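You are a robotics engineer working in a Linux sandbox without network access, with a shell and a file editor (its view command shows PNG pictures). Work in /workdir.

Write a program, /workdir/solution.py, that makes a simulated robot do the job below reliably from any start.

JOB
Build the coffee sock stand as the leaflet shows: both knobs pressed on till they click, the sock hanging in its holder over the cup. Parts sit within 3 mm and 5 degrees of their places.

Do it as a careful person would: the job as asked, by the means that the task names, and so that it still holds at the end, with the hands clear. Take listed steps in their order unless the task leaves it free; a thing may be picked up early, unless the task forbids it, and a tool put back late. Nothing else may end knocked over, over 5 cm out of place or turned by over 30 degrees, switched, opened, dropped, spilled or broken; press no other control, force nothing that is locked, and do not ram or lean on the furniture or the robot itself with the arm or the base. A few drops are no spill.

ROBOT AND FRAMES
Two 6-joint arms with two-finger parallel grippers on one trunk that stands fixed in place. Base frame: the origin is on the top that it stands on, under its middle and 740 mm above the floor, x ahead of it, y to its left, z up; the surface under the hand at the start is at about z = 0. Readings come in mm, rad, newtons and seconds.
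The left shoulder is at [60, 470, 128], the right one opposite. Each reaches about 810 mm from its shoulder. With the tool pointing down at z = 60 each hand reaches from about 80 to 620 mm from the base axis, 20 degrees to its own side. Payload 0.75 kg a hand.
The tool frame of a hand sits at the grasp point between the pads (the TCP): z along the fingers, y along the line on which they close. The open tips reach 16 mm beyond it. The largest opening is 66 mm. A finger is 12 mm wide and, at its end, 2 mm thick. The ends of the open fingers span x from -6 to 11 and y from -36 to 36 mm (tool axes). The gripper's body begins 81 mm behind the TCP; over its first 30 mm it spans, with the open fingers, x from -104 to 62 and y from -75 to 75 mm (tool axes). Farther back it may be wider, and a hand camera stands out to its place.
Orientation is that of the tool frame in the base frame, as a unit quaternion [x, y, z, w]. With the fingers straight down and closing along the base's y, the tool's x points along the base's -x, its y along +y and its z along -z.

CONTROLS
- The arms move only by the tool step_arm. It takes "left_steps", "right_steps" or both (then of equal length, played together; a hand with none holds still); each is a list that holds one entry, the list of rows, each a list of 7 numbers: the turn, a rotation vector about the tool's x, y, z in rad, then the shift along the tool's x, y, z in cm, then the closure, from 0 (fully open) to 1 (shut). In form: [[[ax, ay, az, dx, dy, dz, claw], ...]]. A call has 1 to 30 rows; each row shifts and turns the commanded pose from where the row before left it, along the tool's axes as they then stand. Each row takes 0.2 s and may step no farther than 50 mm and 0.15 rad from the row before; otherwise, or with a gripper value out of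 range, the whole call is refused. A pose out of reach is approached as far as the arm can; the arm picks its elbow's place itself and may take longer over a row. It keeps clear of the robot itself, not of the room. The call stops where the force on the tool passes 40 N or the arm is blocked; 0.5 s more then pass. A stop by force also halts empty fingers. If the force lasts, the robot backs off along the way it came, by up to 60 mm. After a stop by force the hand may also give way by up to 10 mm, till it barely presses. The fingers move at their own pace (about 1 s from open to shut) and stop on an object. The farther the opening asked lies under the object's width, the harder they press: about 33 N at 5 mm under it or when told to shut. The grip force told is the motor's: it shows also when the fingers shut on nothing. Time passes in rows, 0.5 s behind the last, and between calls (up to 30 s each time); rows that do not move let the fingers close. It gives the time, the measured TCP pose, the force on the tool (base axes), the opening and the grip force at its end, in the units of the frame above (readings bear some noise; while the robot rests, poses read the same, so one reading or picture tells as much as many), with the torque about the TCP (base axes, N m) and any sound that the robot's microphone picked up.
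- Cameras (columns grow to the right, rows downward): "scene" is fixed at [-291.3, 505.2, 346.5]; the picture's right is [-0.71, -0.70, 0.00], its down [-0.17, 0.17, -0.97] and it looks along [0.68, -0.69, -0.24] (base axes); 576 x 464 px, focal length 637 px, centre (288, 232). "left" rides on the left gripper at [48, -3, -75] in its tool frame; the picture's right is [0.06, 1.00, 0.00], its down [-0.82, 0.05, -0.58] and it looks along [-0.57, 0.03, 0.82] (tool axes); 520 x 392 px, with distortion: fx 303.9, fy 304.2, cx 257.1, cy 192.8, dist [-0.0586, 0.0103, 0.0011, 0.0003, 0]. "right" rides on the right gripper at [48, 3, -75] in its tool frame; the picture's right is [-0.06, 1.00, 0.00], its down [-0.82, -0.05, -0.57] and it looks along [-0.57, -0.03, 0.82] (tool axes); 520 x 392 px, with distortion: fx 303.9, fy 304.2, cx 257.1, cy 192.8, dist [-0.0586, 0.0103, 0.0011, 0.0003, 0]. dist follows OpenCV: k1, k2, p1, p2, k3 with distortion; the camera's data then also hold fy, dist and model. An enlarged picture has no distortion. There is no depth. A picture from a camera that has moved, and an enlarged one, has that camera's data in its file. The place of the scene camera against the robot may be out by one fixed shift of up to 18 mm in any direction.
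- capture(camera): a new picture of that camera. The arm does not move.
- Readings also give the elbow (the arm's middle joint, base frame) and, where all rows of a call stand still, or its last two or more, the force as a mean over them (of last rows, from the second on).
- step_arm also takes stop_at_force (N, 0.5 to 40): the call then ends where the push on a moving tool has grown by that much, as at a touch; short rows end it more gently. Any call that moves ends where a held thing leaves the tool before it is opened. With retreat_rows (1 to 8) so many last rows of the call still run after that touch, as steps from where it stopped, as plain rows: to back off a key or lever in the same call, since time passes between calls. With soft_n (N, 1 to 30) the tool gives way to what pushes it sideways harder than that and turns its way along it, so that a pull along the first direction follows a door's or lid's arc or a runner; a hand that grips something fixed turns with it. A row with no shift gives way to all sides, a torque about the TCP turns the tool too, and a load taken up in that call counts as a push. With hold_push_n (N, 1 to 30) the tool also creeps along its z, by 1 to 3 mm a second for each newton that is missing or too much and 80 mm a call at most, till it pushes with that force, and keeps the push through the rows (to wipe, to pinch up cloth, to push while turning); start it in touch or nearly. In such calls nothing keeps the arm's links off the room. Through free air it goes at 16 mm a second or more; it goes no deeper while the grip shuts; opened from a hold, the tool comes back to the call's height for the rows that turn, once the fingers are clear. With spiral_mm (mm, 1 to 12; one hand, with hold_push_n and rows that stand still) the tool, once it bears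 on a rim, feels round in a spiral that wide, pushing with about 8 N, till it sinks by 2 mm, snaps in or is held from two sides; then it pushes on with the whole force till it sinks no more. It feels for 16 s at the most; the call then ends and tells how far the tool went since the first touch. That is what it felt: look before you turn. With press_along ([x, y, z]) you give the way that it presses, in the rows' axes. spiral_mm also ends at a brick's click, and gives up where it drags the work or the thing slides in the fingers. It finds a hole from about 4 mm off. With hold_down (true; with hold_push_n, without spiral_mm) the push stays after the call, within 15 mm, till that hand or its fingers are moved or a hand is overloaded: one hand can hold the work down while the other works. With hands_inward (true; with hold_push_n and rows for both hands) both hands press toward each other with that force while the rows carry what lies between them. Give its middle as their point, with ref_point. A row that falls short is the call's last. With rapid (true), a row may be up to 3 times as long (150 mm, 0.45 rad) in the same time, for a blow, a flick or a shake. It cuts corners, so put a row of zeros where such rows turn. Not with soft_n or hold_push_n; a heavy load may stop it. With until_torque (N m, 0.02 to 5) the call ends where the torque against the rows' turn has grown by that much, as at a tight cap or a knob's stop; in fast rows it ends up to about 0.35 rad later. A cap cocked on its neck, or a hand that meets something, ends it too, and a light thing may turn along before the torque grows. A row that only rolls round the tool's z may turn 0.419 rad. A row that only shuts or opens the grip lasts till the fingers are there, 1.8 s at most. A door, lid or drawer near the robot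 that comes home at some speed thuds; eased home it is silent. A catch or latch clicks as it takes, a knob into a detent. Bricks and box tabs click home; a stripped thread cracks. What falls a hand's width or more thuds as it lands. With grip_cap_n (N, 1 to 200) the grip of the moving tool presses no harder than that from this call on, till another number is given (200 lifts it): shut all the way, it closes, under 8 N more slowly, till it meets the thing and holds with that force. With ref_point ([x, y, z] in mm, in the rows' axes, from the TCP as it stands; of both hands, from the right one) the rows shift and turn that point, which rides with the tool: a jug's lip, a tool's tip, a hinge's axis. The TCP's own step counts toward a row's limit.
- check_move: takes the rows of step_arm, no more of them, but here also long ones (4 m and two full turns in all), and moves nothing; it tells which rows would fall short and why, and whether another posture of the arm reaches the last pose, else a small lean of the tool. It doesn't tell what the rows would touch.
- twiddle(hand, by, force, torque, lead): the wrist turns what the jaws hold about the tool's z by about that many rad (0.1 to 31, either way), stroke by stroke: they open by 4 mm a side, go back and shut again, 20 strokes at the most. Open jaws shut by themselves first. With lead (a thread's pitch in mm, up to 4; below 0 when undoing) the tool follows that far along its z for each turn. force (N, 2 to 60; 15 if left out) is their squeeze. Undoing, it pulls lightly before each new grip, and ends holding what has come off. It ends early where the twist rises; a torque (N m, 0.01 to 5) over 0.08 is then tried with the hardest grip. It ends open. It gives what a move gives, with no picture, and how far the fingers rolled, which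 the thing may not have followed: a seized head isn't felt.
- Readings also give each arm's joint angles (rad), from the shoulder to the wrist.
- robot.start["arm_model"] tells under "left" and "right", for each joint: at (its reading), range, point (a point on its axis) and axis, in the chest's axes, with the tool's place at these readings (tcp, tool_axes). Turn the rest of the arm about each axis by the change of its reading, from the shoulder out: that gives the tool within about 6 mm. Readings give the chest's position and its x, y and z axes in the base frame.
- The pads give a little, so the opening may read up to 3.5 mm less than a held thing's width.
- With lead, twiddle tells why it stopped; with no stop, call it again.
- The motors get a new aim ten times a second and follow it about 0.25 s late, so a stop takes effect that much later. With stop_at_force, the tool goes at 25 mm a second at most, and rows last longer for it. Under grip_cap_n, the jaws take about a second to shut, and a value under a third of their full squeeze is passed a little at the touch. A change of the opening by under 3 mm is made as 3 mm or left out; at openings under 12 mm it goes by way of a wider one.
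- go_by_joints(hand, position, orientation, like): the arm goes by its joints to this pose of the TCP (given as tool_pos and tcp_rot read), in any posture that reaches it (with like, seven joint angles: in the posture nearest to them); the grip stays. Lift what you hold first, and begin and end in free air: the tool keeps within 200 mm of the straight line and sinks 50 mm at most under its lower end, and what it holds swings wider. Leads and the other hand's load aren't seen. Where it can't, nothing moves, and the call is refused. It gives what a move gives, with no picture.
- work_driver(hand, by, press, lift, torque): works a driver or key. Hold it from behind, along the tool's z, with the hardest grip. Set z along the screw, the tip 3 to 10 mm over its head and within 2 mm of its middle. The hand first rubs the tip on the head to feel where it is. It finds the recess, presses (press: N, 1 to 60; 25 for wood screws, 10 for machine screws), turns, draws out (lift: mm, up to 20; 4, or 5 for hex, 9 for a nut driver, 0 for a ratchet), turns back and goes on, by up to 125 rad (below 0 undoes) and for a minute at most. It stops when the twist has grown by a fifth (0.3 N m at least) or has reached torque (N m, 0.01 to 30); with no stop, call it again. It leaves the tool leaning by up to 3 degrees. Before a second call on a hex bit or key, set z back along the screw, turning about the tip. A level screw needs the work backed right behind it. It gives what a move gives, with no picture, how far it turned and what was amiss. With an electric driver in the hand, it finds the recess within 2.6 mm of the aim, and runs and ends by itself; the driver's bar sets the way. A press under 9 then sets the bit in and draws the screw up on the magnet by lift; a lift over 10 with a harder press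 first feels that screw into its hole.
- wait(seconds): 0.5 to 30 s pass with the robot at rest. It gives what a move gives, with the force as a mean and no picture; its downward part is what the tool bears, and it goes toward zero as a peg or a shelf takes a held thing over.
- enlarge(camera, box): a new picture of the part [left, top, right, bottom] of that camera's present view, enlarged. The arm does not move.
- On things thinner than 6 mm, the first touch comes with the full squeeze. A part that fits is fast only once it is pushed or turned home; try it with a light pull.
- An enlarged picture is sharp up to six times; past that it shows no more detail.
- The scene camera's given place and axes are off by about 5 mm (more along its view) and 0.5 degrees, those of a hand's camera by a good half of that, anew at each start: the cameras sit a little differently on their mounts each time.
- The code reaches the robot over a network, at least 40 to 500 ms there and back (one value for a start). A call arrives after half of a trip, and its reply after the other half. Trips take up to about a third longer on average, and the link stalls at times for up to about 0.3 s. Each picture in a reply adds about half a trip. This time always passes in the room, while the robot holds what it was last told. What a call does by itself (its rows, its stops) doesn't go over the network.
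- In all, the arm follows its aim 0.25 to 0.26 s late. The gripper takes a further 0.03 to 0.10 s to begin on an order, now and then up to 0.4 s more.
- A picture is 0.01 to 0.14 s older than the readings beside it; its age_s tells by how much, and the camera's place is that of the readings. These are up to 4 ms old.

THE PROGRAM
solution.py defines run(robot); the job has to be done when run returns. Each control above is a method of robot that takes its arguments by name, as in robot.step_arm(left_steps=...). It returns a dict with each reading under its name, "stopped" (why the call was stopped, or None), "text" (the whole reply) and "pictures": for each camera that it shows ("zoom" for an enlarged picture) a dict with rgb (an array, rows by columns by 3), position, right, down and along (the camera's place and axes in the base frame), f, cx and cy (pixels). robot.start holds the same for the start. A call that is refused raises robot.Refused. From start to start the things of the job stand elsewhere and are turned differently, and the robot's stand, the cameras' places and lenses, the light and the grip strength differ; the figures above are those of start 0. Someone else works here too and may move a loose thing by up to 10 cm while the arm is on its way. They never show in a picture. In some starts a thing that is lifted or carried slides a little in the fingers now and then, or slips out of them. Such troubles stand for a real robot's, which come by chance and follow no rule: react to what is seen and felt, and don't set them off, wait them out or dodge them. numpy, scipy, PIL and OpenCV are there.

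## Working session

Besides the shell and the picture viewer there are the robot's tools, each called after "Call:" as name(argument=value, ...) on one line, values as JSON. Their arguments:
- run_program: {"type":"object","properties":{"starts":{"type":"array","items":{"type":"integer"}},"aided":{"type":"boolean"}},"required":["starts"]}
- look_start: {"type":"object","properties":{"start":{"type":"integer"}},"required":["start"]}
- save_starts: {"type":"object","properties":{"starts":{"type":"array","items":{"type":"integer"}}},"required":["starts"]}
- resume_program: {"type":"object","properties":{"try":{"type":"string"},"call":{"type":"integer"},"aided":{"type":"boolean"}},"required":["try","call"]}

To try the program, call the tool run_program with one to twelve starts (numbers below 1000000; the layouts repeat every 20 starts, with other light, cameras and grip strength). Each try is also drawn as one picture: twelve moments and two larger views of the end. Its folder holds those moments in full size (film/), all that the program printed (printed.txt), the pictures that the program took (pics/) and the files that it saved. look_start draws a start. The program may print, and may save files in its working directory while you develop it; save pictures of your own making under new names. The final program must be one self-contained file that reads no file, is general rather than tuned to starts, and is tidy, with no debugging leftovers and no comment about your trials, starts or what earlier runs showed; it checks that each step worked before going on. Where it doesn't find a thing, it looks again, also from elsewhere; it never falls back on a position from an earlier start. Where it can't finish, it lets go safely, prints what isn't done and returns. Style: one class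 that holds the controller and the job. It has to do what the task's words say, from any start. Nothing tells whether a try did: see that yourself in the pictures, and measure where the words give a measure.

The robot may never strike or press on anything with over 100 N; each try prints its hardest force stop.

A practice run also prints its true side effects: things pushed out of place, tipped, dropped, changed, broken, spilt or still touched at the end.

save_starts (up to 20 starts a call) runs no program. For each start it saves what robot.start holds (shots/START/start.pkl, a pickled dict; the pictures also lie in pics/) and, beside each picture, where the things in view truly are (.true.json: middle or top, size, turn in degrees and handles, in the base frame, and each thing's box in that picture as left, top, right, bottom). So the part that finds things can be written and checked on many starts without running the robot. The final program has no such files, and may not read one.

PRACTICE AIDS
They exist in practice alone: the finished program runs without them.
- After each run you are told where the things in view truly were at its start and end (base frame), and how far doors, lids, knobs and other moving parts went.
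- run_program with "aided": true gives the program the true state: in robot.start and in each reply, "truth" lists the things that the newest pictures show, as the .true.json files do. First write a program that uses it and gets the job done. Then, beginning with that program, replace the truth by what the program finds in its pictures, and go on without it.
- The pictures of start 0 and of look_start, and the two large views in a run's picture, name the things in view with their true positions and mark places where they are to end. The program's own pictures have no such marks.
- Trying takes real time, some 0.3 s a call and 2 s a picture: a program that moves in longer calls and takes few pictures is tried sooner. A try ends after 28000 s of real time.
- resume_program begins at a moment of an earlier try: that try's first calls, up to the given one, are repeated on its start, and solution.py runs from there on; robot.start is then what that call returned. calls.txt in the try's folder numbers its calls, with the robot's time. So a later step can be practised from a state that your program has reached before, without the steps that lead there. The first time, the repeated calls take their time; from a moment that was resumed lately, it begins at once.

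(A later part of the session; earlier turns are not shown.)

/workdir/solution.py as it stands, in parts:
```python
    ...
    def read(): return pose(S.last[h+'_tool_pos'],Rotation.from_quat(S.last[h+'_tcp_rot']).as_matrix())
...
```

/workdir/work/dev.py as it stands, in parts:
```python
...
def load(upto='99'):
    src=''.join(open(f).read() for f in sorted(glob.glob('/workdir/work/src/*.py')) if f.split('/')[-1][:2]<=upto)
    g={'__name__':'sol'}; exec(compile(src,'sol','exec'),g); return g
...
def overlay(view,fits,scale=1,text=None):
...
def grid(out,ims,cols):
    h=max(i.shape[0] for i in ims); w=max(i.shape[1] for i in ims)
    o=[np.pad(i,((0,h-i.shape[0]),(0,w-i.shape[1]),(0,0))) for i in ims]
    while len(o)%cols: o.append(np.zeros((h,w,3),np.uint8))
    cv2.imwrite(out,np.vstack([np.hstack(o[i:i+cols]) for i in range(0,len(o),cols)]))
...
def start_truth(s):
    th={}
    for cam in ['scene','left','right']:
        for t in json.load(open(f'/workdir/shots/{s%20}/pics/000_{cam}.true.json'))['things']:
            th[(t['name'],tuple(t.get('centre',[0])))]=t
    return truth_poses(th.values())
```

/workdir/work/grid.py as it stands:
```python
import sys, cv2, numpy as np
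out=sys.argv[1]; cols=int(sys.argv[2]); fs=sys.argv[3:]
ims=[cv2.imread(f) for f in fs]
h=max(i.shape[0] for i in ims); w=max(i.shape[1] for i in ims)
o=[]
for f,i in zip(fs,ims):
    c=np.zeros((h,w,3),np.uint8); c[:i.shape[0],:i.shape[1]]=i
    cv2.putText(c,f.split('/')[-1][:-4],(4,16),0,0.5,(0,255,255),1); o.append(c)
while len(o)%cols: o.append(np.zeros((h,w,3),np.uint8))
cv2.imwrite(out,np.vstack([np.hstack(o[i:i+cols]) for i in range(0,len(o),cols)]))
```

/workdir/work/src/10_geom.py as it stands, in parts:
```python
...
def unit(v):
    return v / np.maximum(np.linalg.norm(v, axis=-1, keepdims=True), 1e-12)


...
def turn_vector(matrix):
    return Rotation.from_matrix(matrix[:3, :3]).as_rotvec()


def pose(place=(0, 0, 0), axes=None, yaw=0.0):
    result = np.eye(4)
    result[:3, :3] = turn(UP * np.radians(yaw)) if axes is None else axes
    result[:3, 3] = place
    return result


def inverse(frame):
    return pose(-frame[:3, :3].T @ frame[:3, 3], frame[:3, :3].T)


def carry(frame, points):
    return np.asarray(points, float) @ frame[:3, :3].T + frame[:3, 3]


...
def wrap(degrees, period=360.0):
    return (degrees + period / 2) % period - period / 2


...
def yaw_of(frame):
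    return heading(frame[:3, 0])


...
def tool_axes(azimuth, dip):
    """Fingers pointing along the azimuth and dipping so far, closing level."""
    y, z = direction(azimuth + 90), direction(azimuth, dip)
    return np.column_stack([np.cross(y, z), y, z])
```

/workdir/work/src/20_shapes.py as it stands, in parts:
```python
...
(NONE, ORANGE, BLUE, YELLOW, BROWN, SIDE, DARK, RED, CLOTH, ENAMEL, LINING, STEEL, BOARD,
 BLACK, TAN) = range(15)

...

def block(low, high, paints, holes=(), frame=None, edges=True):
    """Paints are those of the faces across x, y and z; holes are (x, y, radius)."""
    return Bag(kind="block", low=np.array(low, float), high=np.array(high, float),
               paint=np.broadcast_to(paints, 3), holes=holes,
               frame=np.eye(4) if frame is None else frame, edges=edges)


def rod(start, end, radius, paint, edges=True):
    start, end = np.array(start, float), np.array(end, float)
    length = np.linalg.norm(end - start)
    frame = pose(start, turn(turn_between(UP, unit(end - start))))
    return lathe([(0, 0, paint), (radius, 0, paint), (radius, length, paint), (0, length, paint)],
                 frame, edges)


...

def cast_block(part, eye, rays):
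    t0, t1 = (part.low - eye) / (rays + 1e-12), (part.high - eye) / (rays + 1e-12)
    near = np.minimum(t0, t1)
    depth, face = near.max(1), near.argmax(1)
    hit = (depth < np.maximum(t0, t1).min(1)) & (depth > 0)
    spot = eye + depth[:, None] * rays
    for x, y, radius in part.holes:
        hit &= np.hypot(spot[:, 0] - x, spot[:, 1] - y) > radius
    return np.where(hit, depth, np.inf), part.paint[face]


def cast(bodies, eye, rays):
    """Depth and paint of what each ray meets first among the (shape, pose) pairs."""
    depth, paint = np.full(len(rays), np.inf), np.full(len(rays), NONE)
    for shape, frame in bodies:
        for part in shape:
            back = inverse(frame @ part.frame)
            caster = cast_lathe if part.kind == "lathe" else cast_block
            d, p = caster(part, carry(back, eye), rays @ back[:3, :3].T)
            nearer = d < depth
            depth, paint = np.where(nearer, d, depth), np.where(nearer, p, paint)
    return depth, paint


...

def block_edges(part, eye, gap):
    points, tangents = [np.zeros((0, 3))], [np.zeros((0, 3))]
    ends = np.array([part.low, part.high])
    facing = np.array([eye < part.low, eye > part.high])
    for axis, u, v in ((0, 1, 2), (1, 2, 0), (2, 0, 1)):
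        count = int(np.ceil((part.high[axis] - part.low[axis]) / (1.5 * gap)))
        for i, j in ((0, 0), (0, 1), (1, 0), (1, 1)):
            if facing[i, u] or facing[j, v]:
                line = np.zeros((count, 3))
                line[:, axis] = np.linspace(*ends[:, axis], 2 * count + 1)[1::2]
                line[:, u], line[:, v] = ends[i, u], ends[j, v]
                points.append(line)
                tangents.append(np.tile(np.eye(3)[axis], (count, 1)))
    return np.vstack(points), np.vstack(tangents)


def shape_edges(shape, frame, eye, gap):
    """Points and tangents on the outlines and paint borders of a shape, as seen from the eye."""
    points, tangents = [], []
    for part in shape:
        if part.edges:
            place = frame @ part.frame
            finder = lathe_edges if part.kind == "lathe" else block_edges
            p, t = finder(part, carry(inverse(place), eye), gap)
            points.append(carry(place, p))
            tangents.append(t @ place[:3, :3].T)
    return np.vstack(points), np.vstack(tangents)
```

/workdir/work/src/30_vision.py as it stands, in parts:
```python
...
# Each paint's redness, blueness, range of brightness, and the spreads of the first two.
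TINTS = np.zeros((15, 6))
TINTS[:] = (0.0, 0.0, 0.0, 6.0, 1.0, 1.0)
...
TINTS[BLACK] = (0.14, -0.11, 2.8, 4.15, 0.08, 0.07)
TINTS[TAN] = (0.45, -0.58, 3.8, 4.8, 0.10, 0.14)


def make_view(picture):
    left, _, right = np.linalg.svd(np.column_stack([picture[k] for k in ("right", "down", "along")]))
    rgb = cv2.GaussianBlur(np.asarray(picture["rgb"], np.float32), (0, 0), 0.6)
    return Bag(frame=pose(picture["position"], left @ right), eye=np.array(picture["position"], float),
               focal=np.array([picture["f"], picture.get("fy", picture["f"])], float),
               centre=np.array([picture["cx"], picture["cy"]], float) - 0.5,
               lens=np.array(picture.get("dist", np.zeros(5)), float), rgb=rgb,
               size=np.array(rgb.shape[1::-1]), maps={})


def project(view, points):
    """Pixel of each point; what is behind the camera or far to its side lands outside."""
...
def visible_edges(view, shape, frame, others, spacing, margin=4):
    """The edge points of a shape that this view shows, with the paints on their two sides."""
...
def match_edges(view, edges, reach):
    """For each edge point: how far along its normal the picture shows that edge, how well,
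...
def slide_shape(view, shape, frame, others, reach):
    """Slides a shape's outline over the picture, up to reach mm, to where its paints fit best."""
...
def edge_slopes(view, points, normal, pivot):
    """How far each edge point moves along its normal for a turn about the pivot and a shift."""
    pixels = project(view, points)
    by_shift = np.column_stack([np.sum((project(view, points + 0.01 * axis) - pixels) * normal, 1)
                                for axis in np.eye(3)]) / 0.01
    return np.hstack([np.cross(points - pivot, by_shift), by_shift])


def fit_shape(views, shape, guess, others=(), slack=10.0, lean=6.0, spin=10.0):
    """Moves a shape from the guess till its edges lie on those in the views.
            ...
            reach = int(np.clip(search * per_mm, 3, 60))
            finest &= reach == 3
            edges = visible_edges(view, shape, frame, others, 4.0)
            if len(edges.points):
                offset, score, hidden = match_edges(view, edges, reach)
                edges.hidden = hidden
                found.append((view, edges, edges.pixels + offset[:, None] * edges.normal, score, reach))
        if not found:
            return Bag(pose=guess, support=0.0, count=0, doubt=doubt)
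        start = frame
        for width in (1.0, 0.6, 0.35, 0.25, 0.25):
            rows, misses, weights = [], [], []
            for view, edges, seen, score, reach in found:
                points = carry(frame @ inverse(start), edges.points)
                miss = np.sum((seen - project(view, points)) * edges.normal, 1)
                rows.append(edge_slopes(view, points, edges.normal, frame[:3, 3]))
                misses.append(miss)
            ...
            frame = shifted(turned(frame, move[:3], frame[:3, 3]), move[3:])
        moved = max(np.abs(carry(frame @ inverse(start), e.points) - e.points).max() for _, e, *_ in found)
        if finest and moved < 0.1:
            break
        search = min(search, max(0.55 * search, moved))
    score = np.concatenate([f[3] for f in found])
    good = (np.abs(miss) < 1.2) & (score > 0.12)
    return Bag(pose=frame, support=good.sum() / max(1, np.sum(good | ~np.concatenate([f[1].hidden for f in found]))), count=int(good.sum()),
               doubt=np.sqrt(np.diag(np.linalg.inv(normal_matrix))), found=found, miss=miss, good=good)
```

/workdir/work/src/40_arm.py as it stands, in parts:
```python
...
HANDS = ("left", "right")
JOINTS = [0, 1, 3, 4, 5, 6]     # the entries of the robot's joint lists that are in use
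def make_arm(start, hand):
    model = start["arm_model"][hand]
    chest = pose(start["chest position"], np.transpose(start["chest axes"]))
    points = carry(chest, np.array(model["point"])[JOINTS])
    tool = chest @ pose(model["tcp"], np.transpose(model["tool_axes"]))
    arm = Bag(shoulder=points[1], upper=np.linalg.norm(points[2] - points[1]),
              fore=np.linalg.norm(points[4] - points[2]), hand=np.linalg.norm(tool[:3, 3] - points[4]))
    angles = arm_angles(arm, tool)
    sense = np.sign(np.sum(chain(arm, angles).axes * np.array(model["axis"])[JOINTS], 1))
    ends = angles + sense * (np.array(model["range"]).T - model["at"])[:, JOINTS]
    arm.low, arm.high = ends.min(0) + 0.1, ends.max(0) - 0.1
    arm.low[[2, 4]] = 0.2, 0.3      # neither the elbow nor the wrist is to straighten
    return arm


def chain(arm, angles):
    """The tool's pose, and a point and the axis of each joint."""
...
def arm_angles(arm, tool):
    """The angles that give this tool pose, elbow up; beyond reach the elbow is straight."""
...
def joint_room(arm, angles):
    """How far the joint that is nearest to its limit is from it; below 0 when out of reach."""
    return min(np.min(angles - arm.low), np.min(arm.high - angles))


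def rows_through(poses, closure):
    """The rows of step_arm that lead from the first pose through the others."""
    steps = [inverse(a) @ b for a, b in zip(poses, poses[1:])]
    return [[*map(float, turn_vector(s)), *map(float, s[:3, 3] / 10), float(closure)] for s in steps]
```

```bash
cd /workdir/work; python3 - <<'EOF'
import re
s=open('src/40_arm.py').read()
s=s.replace('''    arm.low[[2, 4]] = 0.2, 0.3      # neither the elbow nor the wrist is to straighten
    return arm
''','''    arm.low[[2, 4]] = 0.2, 0.3      # neither the elbow nor the wrist is to straighten
    arm.name, arm.sense, arm.zero = hand, sense, angles - sense * np.array(model["at"])[JOINTS]
    return arm
''')
open('src/40_arm.py','w').write(s)
s=open('src/30_vision.py').read()
s=s.replace('''def make_view(picture):
    left, _, right = np.linalg.svd(np.column_stack([picture[k] for k in ("right", "down", "along")]))
    rgb = cv2.GaussianBlur(np.asarray(picture["rgb"], np.float32), (0, 0), 0.6)
    return Bag(frame=pose(picture["position"], left @ right), eye=np.array(picture["position"], float),
               focal=''','''def camera_pose(picture):
    left, _, right = np.linalg.svd(np.column_stack([picture[k] for k in ("right", "down", "along")]))
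    return pose(picture["position"], left @ right)


def make_view(picture, frame=None):
    frame = camera_pose(picture) if frame is None else frame
    rgb = cv2.GaussianBlur(np.asarray(picture["rgb"], np.float32), (0, 0), 0.6)
    return Bag(frame=frame, eye=frame[:3, 3],
               focal=''')
s=s.replace("doubt=np.sqrt(np.diag(np.linalg.inv(normal_matrix))),","cover=np.linalg.inv(normal_matrix),").replace("count=0, doubt=doubt)","count=0)")
open('src/30_vision.py','w').write(s)
EOF
cat > x_grip.py <<'EOF'
import pickle
np.set_printoptions(precision=2,suppress=True,linewidth=200)
def run(robot):
    st=robot.start; S=Bag(last=st); arms={h:make_arm(st,h) for h in HANDS}; log=[]
    def ang(h): return arms[h].zero+arms[h].sense*np.array(S.last[h+'_joint angles'])[JOINTS]
    cmd={h:ang(h) for h in HANDS}; claw={h:0 for h in HANDS}
    def go(h,T,n=20):
        A=arm_angles(arms[h],T); assert joint_room(arms[h],A)>0,A
        P=[chain(arms[h],cmd[h]+(A-cmd[h])*k/n).tool for k in range(n+1)]
        S.last=robot.step_arm(**{h+'_steps':[rows_through(P,claw[h])]}); cmd[h]=A
        if S.last['stopped']: print(S.last['text'])
    def pic(cam,name,box=None):
        r=robot.capture(camera=cam) if box is None else robot.enlarge(camera=cam,box=[float(b) for b in box])
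        p=r['pictures'][cam if box is None else 'zoom']
        log.append(dict(name=name,cam=cam,pic=p,state={k:v for k,v in S.last.items() if k not in('pictures','text')}))
        cv2.imwrite(name+'.png',p['rgb'][:,:,::-1]); return make_view(p)
    def zoom(name,pt,half):
        v=make_view(st['pictures']['scene']); c=project(v,np.array([pt]))[0]; hw=half*v.focal[0]/np.linalg.norm(pt-v.eye); hh=hw*464/576
        c=np.clip(c,[hw,hh],[576-hw,464-hh]); pic('scene',name,[c[0]-hw,c[1]-hh,c[0]+hw,c[1]+hh])
    go('left',pose((300,130,300),tool_axes(-45,90)),10)
    go('left',pose((170,60,260),tool_axes(-45,90)),15)
    for az in (-45,45):
        go('left',pose((170,60,90),tool_axes(az,90)),25)
        zoom(f'g{az}',np.array([170,60,190.]),160); zoom(f'f{az}',np.array([170,60,125.]),80)
    go('left',pose((150,150,120),tool_axes(-135,60)),30)
    for c in (0,0.35,0.7,1):
        claw['left']=c; go('left',pose((150,150,120),tool_axes(-135,60)),8); pic('left',f'own{c}'); pic('left',f'ownz{c}',[120,60,400,271])
    go('left',pose((170,60,90),tool_axes(-45,90)),30);zoom(f'shut',np.array([170,60,125.]),80)
    pickle.dump(log,open('log.pkl','wb'))
EOF
cat src/10_geom.py src/20*.py src/30*.py src/40_arm.py x_grip.py > ../solution.py
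```

```text
(no output)
```

Call:
run_program(starts=[0], aided=true)

```text
start 0: the program ran to its end; ended at 45 s after 23 calls; force stops 0; side effects: none; picture: runs/009_start0/film.png
truly, at the start (base frame, mm): sock stand base middle [334.0, -108.0, 18.0], turned -91.0 degrees; turned post middle [350.0, 195.0, 121.0], turned -90.0 degrees; turned post middle [350.0, 120.0, 121.0], turned -90.0 degrees; sock holder middle [236.0, -350.0, 26.0], turned -86.0 degrees; coffee sock middle [350.0, -330.0, 71.0], turned -86.0 degrees; little enamel cup middle [276.0, 79.0, 39.0], turned -95.0 degrees; post knob middle [225.0, 205.0, 24.0], turned -90.0 degrees; post knob middle [283.0, 205.0, 24.0], turned -90.0 degrees; post board middle [290.0, 140.0, 15.0], turned -90.0 degrees; sock board middle [291.0, -346.0, 55.0], turned -86.0 degrees; sock stand leaflet middle [576.0, -15.0, 133.0], turned -85.0 degrees
truly, at the end (base frame, mm): sock stand base middle [334.0, -108.0, 18.0], turned -91.0 degrees; turned post middle [350.0, 195.0, 121.0], turned -90.0 degrees; turned post middle [350.0, 120.0, 121.0], turned -90.0 degrees; sock holder middle [236.0, -350.0, 26.0], turned -86.0 degrees; coffee sock middle [350.0, -330.0, 71.0], turned -86.0 degrees; little enamel cup middle [276.0, 79.0, 39.0], turned -95.0 degrees; post knob middle [225.0, 205.0, 24.0], turned -90.0 degrees; post knob middle [283.0, 205.0, 24.0], turned -90.0 degrees; post board middle [290.0, 140.0, 15.0], turned -90.0 degrees; sock board middle [291.0, -346.0, 55.0], turned -86.0 degrees; sock stand leaflet middle [576.0, -15.0, 133.0], turned -85.0 degrees
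```

```bash
cd /workdir/work; R=../runs/009_start0; python3 grid.py g.png 3 $R/g-45.png $R/g45.png $R/shut.png $R/f-45.png $R/f45.png $R/own0.png $R/ownz0.png $R/ownz0.7.png $R/ownz1.png
```

```text
(no output)
```

View /workdir/work/g.png

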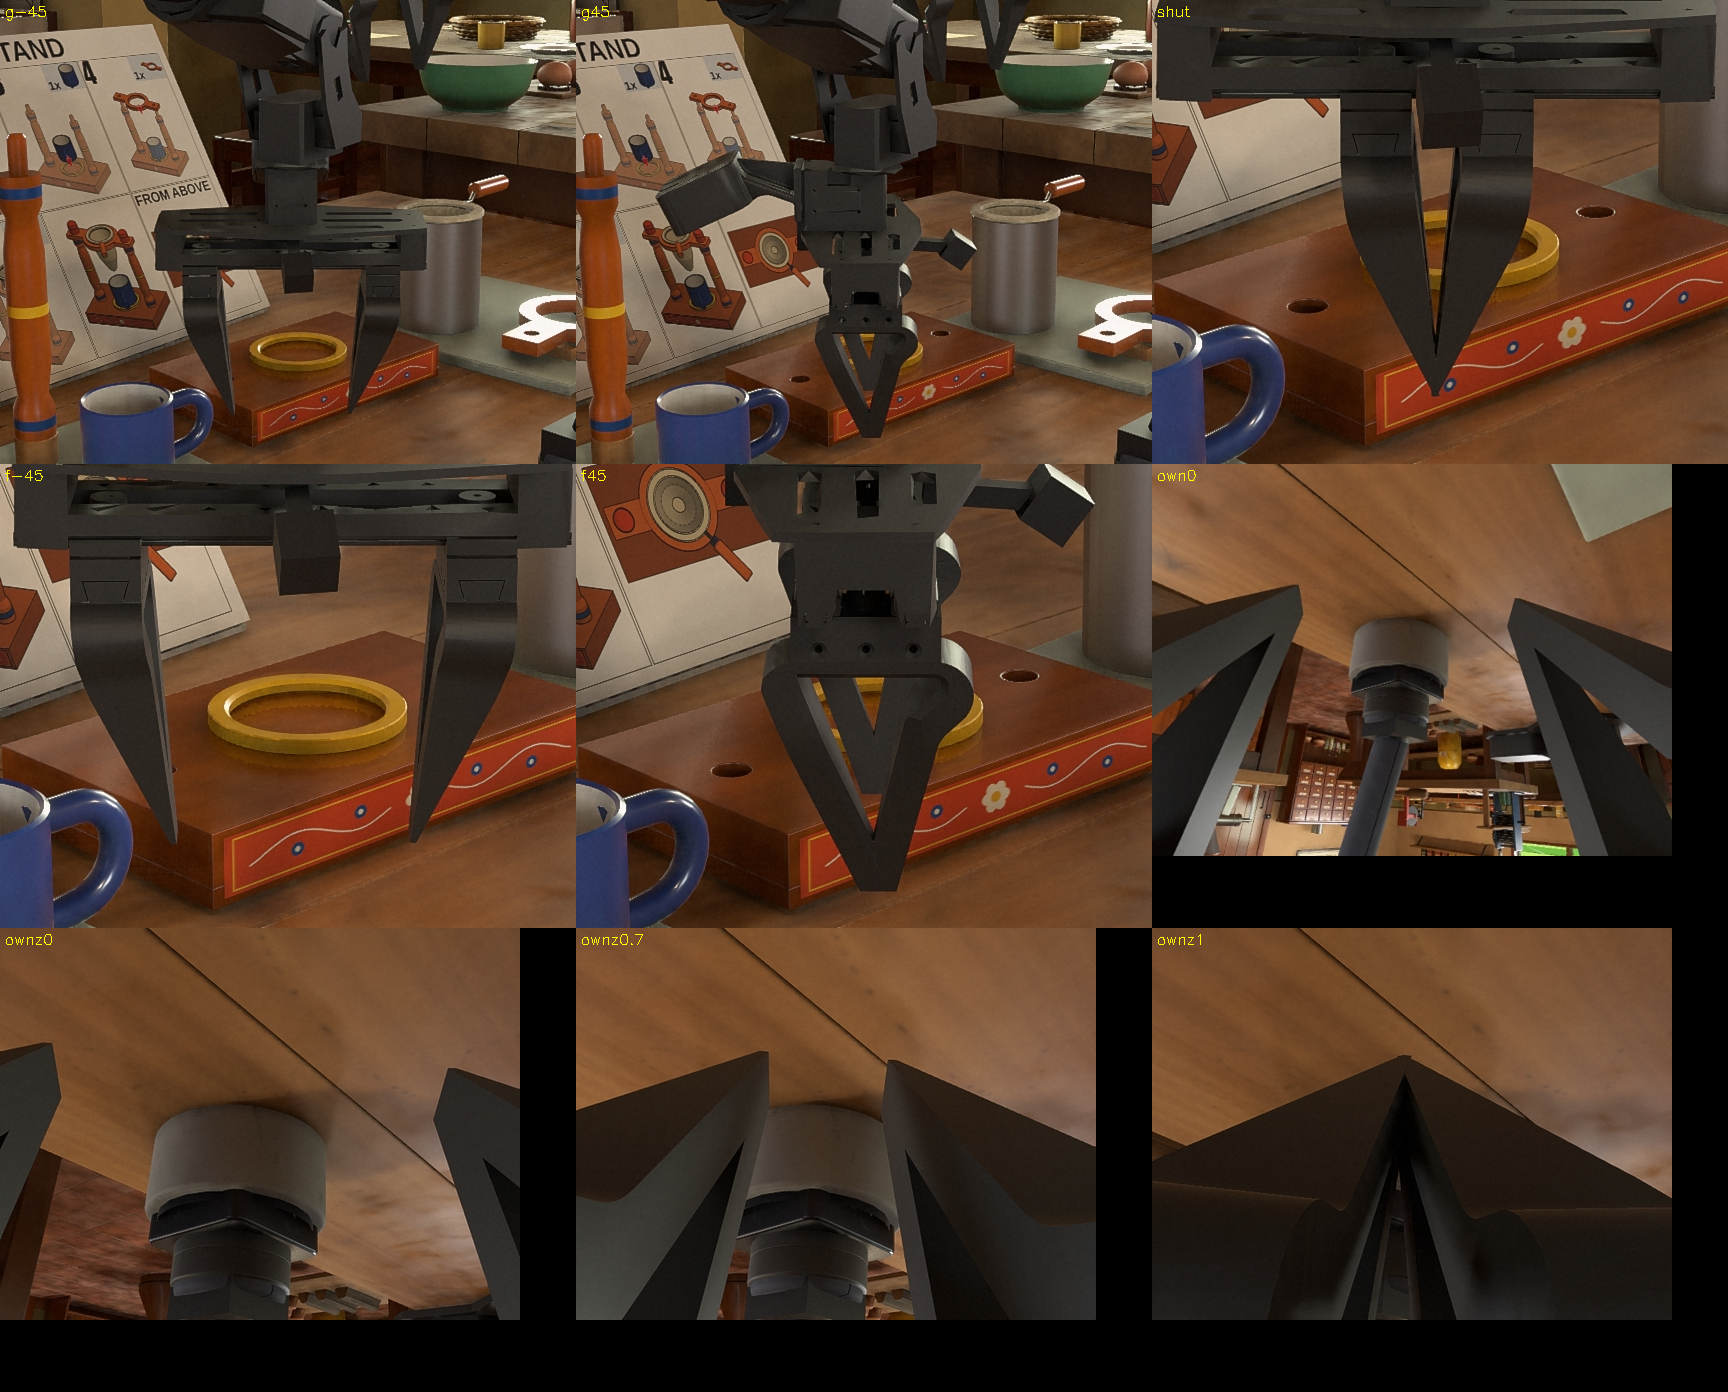

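```bash
cd /workdir/work; python3 - <<'EOF'
s=open('src/20_shapes.py').read()
a=s.index('def block(low'); b=s.index('def rod(')
s=s[:a]+'''def block(low, high, paints, holes=(), edges=True, taper=None):
    """Paints are those of the faces across x, y and z; holes are (x, y, radius).
    With taper, the top face spans that ((x, y), (x, y)) instead."""
    ends = np.array([low, high], float)
    spans = (ends, ends if taper is None else np.array(taper, float))
    corners = np.array([[[(spans[k][i, 0], spans[k][j, 1], ends[k, 2]) for k in (0, 1)]
                         for j in (0, 1)] for i in (0, 1)])
    faces = np.array([np.take(corners, side, axis) for axis in range(3) for side in (0, 1)])
    middles = faces.mean((1, 2))
    normals = unit(np.cross(faces[:, 1, 1] - faces[:, 0, 0], faces[:, 1, 0] - faces[:, 0, 1]))
    normals *= np.sign(np.sum(normals * (middles - middles.mean(0)), 1))[:, None]
    return Bag(kind="block", corners=corners, normals=normals, levels=np.sum(normals * middles, 1),
               paint=np.repeat(np.broadcast_to(paints, 3), 2), holes=holes, frame=np.eye(4), edges=edges)


'''+s[b:]
a=s.index('def cast_block'); b=s.index('def cast(')
s=s[:a]+'''def cast_block(part, eye, rays):
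    slope = rays @ part.normals.T + 1e-12
    t = (part.levels - part.normals @ eye) / slope
    near = np.where(slope < 0, t, -1e6)
    depth, face = near.max(1), near.argmax(1)
    hit = (depth < np.where(slope > 0, t, np.inf).min(1)) & (depth > 0)
    spot = eye + depth[:, None] * rays
    for x, y, radius in part.holes:
        hit &= np.hypot(spot[:, 0] - x, spot[:, 1] - y) > radius
    return np.where(hit, depth, np.inf), part.paint[face]


'''+s[b:]
a=s.index('def block_edges'); b=s.index('def shape_edges')
s=s[:a]+'''def block_edges(part, eye, gap):
    points, tangents = [np.zeros((0, 3))], [np.zeros((0, 3))]
    facing = (part.normals @ eye > part.levels).reshape(3, 2)
    for axis, u, v in ((0, 1, 2), (1, 2, 0), (2, 0, 1)):
        for i, j in ((0, 0), (0, 1), (1, 0), (1, 1)):
            if facing[u, i] or facing[v, j]:
                a, b = part.corners.transpose(u, v, axis, 3)[i, j]
                count = int(np.ceil(np.linalg.norm(b - a) / (1.5 * gap)))
                points.append(np.linspace(a, b, 2 * count + 1)[1::2])
                tangents.append(np.tile(unit(b - a), (count, 1)))
    return np.vstack(points), np.vstack(tangents)


'''+s[b:]
s=s.replace(" BLACK, TAN) = range(15)"," BLACK, TAN, GREY) = range(16)")
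open('src/20_shapes.py','w').write(s)
s=open('src/30_vision.py').read()
s=s.replace("np.zeros((15, 6))","np.zeros((16, 6))").replace("TINTS[TAN] =","TINTS[GREY] = (0.12, -0.10, 2.6, 4.7, 0.08, 0.07)\nTINTS[TAN] =")
open('src/30_vision.py','w').write(s)
EOF
cat > t8.py <<'EOF'
from dev import *
from scipy.optimize import least_squares
def fingers(width,x0=-3,x1=8,yi=0.0,t=1.8,X0=-28,X1=24,Yi=7,Yo=29):
    h=width/2
    return [block((X0,min(s*(h+Yi),s*(h+Yo)),-50),(X1,max(s*(h+Yi),s*(h+Yo)),16),GREY,taper=((x0,min(s*(h+yi),s*(h+yi+t))),(x1,max(s*(h+yi),s*(h+yi+t))))) for s in (-1,1)]
D=[]
for s in range(20):
    S=pickle.load(open(f'../shots/{s}/start.pkl','rb'))
    for h in HANDS:
        T=pose(S[h+'_tool_pos'],Rotation.from_quat(S[h+'_tcp_rot']).as_matrix())
        p=S['pictures'][h]; D.append((make_view(p,inverse(T)@camera_pose(p)),S[h+'_gripper_width']))
if __name__=='__main__':
  ims=[]
  for v,w in D[:6]:
    sh=fingers(w); sc,g=slide_shape(v,sh,np.eye(4),[],8)
    f=fit_shape([v],sh,pose(g[:3,3]),slack=4,lean=.3,spin=.3); print(sc,f.support,f.pose[:3,3],np.sqrt(np.diag(f.cover))[3:])
    ims.append(overlay(v,[f]))
  grid('g.png',ims,3)
EOF
python3 t8.py; cat calib.py
```

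```text
0.3577589690685272 0.7 [ 3.31 -2.22 -7.62] [0.07 0.09 0.25]
0.3243480324745178 0.7412587412587412 [ 4.16  0.02 -5.29] [0.07 0.1  0.27]
0.42007837125233244 0.6906474820143885 [ 2.1  -2.13 -1.22] [0.09 0.1  0.26]
0.402593021899198 0.6223776223776224 [1.15 0.28 2.03] [0.08 0.1  0.29]
0.23464435338974 0.647887323943662 [-1.86 -0.43 -2.61] [0.1  0.11 0.3 ]
0.2465067328068248 0.5866666666666667 [3.03 0.52 1.35] [0.12 0.12 0.38]
from dev import *
import inspect
from scipy.spatial import cKDTree
def calib(maker,data,free,extra=lambda d:[],iters=4,fixed={},prior=1.0):
    par={k:v.default for k,v in inspect.signature(maker).parameters.items()}; par.update(fixed)
    poses=[d[1] for d in data]
    for it in range(iters):
        H=np.eye(len(free))/prior**2; g=np.zeros(len(free)); sup=[];res=[]
        for i,d in enumerate(data):
            v=d[0]; sh=maker(**par)+extra(d)
            f=fit_shape([v],sh,poses[i],slack=1.5,lean=2,spin=2); poses[i]=f.pose; sup.append(f.support)
            if f.support<0.3: continue
            e=visible_edges(v,sh,f.pose,[],3.0); off,sc,hid=match_edges(v,e,5)
            w=sc/(1+(off/1.5)**2)**2; res.append(np.median(np.abs(off[sc>.15])))
            J=edge_slopes(v,e.points,e.normal,f.pose[:3,3]); K=[]
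            gap=max(3.0*np.linalg.norm(f.pose[:3,3]-v.eye)/v.focal[0],.7)
            P0,_=shape_edges(maker(**par),f.pose,v.eye,gap); dd,i0=cKDTree(P0).query(e.points)
            for k in free:
                p2=dict(par); p2[k]+=0.004
                P,Tn=shape_edges(maker(**p2),f.pose,v.eye,gap); d2,idx=cKDTree(P).query(e.points)
                x=np.sum((project(v,P[idx])-e.pixels)*e.normal,1)/0.004
                x[(d2>0.1)|(dd>1e-6)]=0
                K.append(x)
            K=np.array(K).T; A=J.T@(J*w[:,None])+np.diag([100,100,100,.01,.01,.01]); B=J.T@(K*w[:,None])
            H+=K.T@(K*w[:,None])-B.T@np.linalg.solve(A,B); g+=K.T@(w*off)-B.T@np.linalg.solve(A,J.T@(w*off))
        dx=np.linalg.solve(H,g); sd=np.sqrt(np.diag(np.linalg.inv(H)))
        for k,x in zip(free,dx): par[k]+=float(x)
        print('sup %.3f res %.3f'%(np.mean(sup),np.mean(res)),' '.join('%s=%.2f'%(k,par[k]) for k in free) if it==iters-1 or it==0 else '')
    print('   sd',dict(zip(free,np.round(sd,2).tolist())))
    return par,poses
if __name__=='__main__':
    F=pickle.load(open('fits.pkl','rb'))
    D=lambda c:[(make_view(e['pic']),p,s) for s,n,e,g,p,sup in F if n[0]==c]
    calib(make_base,D('b'),['ro','ri','ch','h','rh','span','co'])
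    calib(make_holder,D('h'),['ri','w','rh','span','ro'])
    calib(make_post,D('p'),['a','b','c','d','e','f','rc','rb','rn','rp','n0','n1','n2'],lambda d:SOCKET)
    calib(make_sock,D('s'),['ri','zt','c','r0','r1','r2','h0','h1','hz','hr'],lambda d:CAN if d[2]!=10 else [])
    calib(make_cup,D('c'),['ri','rb','zb','zi','ct'])
    calib(make_knob,D('k'),['r2','z2','r3','z3'])
```

View /workdir/work/g.png

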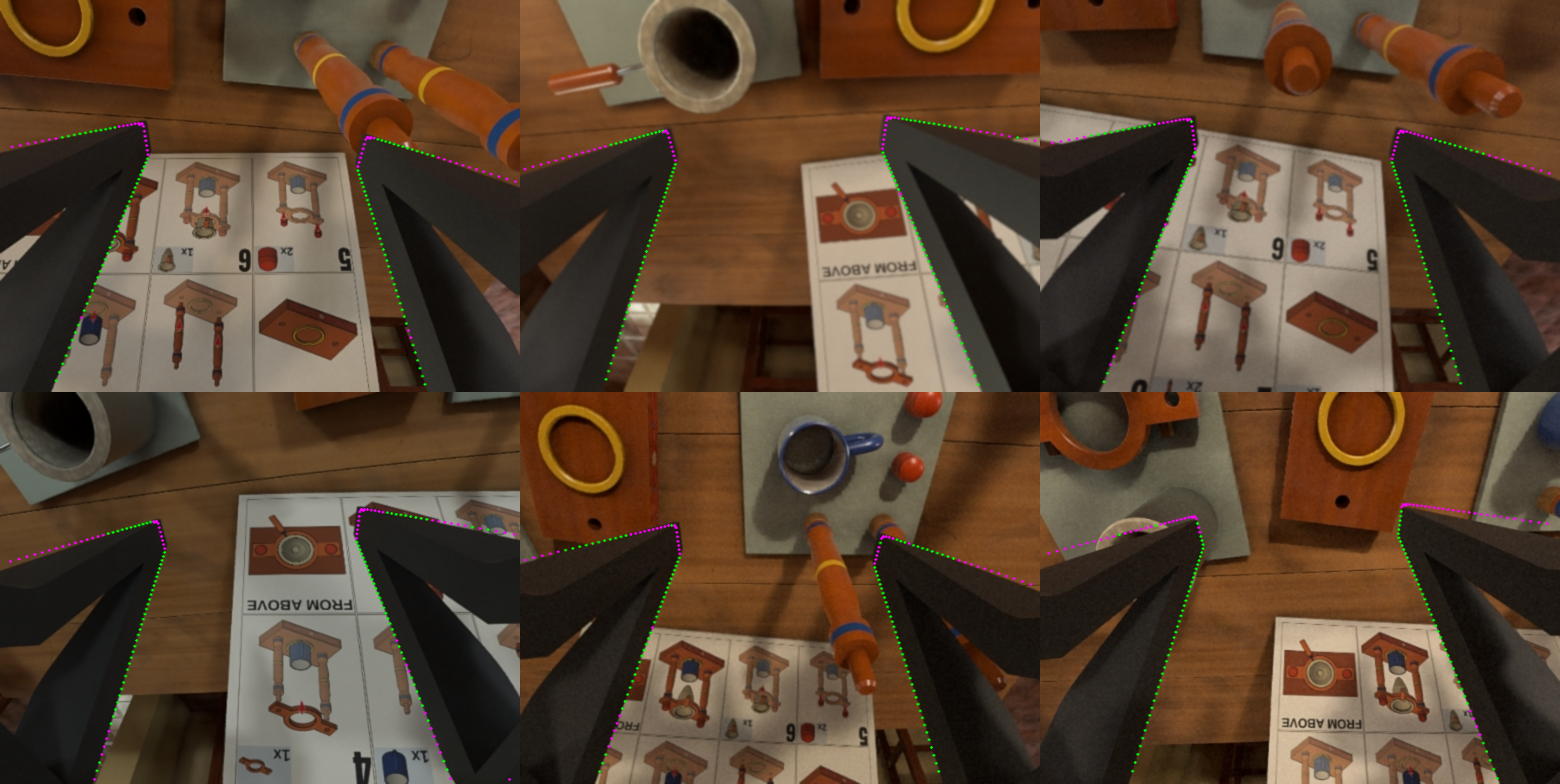

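```bash
cd /workdir/work; cat > t9.py <<'EOF'
from t8 import *
from scipy.spatial import cKDTree
par=dict(x0=-3,x1=8,yi=-0.3,t=1.8,X0=-28,X1=22,Yi=7,Yo=29); free=['x0','x1','yi','t','X0','X1']
poses=[]
for v,w in D:
    sc,g=slide_shape(v,fingers(w,**par),np.eye(4),[],8); poses.append(pose(g[:3,3]))
for it in range(7):
    H=np.eye(len(free))/5**2; g=np.zeros(len(free)); sup=[]; fs=[]
    for i,(v,wd) in enumerate(D):
        sh=fingers(wd,**par)
        f=fit_shape([v],sh,pose(poses[i][:3,3]),slack=3,lean=.3,spin=.3); poses[i]=f.pose; sup.append(f.support); fs.append(f)
        e=visible_edges(v,sh,f.pose,[],3.0); off,sc,hid=match_edges(v,e,6); w=sc/(1+(off/2.5)**2)**2
        J=edge_slopes(v,e.points,e.normal,f.pose[:3,3]); K=[]
        gap=max(3.0*np.linalg.norm(f.pose[:3,3]-v.eye)/v.focal[0],.7)
        for k in free:
            p2=dict(par); p2[k]+=0.004
            P,Tn=shape_edges(fingers(wd,**p2),f.pose,v.eye,gap); d2,idx=cKDTree(P).query(e.points)
            x=np.sum((project(v,P[idx])-e.pixels)*e.normal,1)/0.004; x[d2>0.1]=0; K.append(x)
        pr=np.diag(np.r_[[190.]*3,[1/3]*3]**2); cur=np.r_[turn_vector(f.pose),f.pose[:3,3]]
        K=np.array(K).T; A=J.T@(J*w[:,None])+pr; B=J.T@(K*w[:,None])
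        H+=K.T@(K*w[:,None])-B.T@np.linalg.solve(A,B); g+=K.T@(w*off)-B.T@np.linalg.solve(A,J.T@(w*off)-pr@cur)
    dx=np.linalg.solve(H,g)
    for k,x in zip(free,dx): par[k]+=float(x)
    sh=np.array([p[:3,3] for p in poses])
    print('%.2f %.2f'%(np.mean(sup),np.min(sup)),{k:round(v,2) for k,v in par.items()},sh.mean(0),sh.std(0))
for s in (4,7,16): print(s,-sh[2*s],-sh[2*s+1])
print(np.degrees([turn_vector(p) for p in poses]).std(0))
idx=np.argsort(sup)[[0,1,2,10,20,30]]
grid('g.png',[overlay(D[i][0],[fs[i]]) for i in idx],3)
EOF
python3 t9.py
```

```text
0.86 0.48 {'x0': -1.29, 'x1': 8.96, 'yi': -0.59, 't': 1.29, 'X0': -27.11, 'X1': 22.25, 'Yi': 7, 'Yo': 29} [ 0.96 -0.8  -1.78] [1.86 1.94 2.69]
0.94 0.50 {'x0': -1.0, 'x1': 8.96, 'yi': -0.66, 't': 1.27, 'X0': -26.96, 'X1': 22.23, 'Yi': 7, 'Yo': 29} [ 0.09 -0.87 -1.04] [1.93 1.98 2.83]
0.95 0.75 {'x0': -1.05, 'x1': 8.89, 'yi': -0.63, 't': 1.34, 'X0': -26.95, 'X1': 22.18, 'Yi': 7, 'Yo': 29} [-0.01 -0.87 -0.9 ] [1.9  1.98 2.69]
0.95 0.74 {'x0': -1.1, 'x1': 8.81, 'yi': -0.59, 't': 1.43, 'X0': -26.93, 'X1': 22.14, 'Yi': 7, 'Yo': 29} [ 0.   -0.87 -0.78] [1.9  1.98 2.7 ]
0.95 0.74 {'x0': -1.16, 'x1': 8.76, 'yi': -0.56, 't': 1.48, 'X0': -26.91, 'X1': 22.11, 'Yi': 7, 'Yo': 29} [ 0.   -0.87 -0.67] [1.91 1.98 2.7 ]
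0.95 0.74 {'x0': -1.2, 'x1': 8.72, 'yi': -0.53, 't': 1.49, 'X0': -26.9, 'X1': 22.08, 'Yi': 7, 'Yo': 29} [ 0.   -0.87 -0.57] [1.91 1.98 2.7 ]
0.95 0.74 {'x0': -1.24, 'x1': 8.69, 'yi': -0.5, 't': 1.5, 'X0': -26.89, 'X1': 22.06, 'Yi': 7, 'Yo': 29} [ 0.   -0.87 -0.49] [1.91 1.98 2.71]
4 [-2.21 -1.99 -0.81] [ 2.69  3.   -2.33]
7 [-2.16  2.75  0.49] [ 1.61  2.43 -1.8 ]
16 [1.09 3.03 1.56] [0.97 0.16 1.65]
[0.18 0.13 0.23]
```

```bash
cd /workdir/work; cat > t10.py <<'EOF'
from dev import *
for s in (0,5):
  st=pickle.load(open(f'../shots/{s}/start.pkl','rb')); arm=make_arm(st,'right')
  L=pickle.load(open(f'../runs/008_start{s}/log.pkl','rb'))
  X=[];Y=[]
  for l in L:
    a=arm.zero+arm.sense*np.array(l[3])[JOINTS]; c=chain(arm,a)
    J=np.vstack([c.axes.T,np.cross(c.axes,c.tool[:3,3]-c.points).T/1000])
    X.append(np.hstack([-np.linalg.inv(J.T)[3:]*(l[1]-a),np.eye(3)])); Y.append(l[4])
  X=np.vstack(X);Y=np.concatenate(Y); x=np.linalg.lstsq(X,Y,rcond=None)[0]
  print(x,(Y-X@x).reshape(-1,3).std(0),Y.reshape(-1,3).std(0))
for s in range(20):
    T=start_truth(s)
    def corners(P,a,b): return carry(P,[(i*a,j*b,0) for i in(-1,1) for j in(-1,1)])
    if not all(k in T for k in('pboard','sboard','leaflet')): print(s,'missing',T.keys()); continue
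    pb,sb,lf,ba=corners(T['pboard'],100,100),corners(T['sboard'],110,110),corners(T['leaflet'],210,96),corners(T['base'],100,60)
    print(s,'far: pb %.0f sb %.0f base %.0f | leaflet near x %.0f y %.0f..%.0f | gap %.0f %.0f | base %.0f %.0f yaw %.0f'%(pb[:,0].max(),sb[:,0].max(),ba[:,0].max(),lf[:,0].min(),lf[:,1].min(),lf[:,1].max(),sb[:,1].max(),pb[:,1].min(),*T['base'][:2,3],wrap(yaw_of(T['base']),180)))
EOF
python3 t10.py
```

```text
[ 51.45  62.52  73.76 -25.66 -87.43 -23.75   0.1    0.06   0.79] [1.71 2.63 2.72] [1.98 3.08 3.06]
[  15.08   80.57  113.39  -21.22 -136.23    4.81    0.37    0.9     1.08] [1.47 2.4  2.3 ] [2.05 3.09 2.9 ]
0 far: pb 390 sb 408 base 396 | leaflet near x 462 y -233..203 | gap -229 40 | base 334 -108 yaw 89
1 far: pb 338 sb 382 base 328 | leaflet near x 404 y -142..294 | gap -153 84 | base 222 -8 yaw 6
2 far: pb 440 sb 478 base 429 | leaflet near x 553 y -118..322 | gap -119 140 | base 320 -5 yaw -10
3 far: pb 449 sb 460 base 485 | leaflet near x 525 y -177..261 | gap -190 78 | base 370 -61 yaw -23
4 far: pb 390 sb 416 base 332 | leaflet near x 475 y -255..185 | gap -182 90 | base 270 -47 yaw -89
5 far: pb 440 sb 464 base 447 | leaflet near x 522 y -314..122 | gap -189 90 | base 339 -23 yaw 9
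6 far: pb 398 sb 426 base 393 | leaflet near x 492 y -241..209 | gap -185 83 | base 277 -52 yaw -38
7 far: pb 440 sb 460 base 466 | leaflet near x 498 y -327..129 | gap -190 90 | base 351 -73 yaw 21
8 far: pb 390 sb 409 base 382 | leaflet near x 530 y -223..201 | gap -179 90 | base 278 -46 yaw 58
9 far: pb 440 sb 487 base 429 | leaflet near x 517 y -265..179 | gap -176 90 | base 315 -45 yaw -43
10 far: pb 390 sb 392 base 390 | leaflet near x 507 y -111..313 | gap -170 140 | base 273 -11 yaw -29
11 far: pb 396 sb 395 base 379 | leaflet near x 420 y -361..99 | gap -242 24 | base 269 -121 yaw 12
12 far: pb 440 sb 499 base 410 | leaflet near x 530 y -308..130 | gap -178 90 | base 310 -87 yaw 0
13 far: pb 334 sb 365 base 404 | leaflet near x 444 y -42..390 | gap -82 176 | base 290 69 yaw -18
14 far: pb 398 sb 419 base 453 | leaflet near x 501 y -224..224 | gap -232 24 | base 337 -99 yaw -38
15 far: pb 440 sb 513 base 419 | leaflet near x 557 y -236..206 | gap -119 140 | base 312 39 yaw -7
16 far: pb 440 sb 460 base 400 | leaflet near x 534 y -197..223 | gap -190 90 | base 290 -53 yaw 51
17 far: pb 455 sb 460 base 466 | leaflet near x 546 y -298..146 | gap -176 71 | base 355 -28 yaw 13
18 far: pb 340 sb 379 base 294 | leaflet near x 441 y -128..304 | gap -132 140 | base 219 1 yaw 81
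19 far: pb 397 sb 439 base 412 | leaflet near x 470 y -167..269 | gap -120 129 | base 308 -14 yaw 4
```

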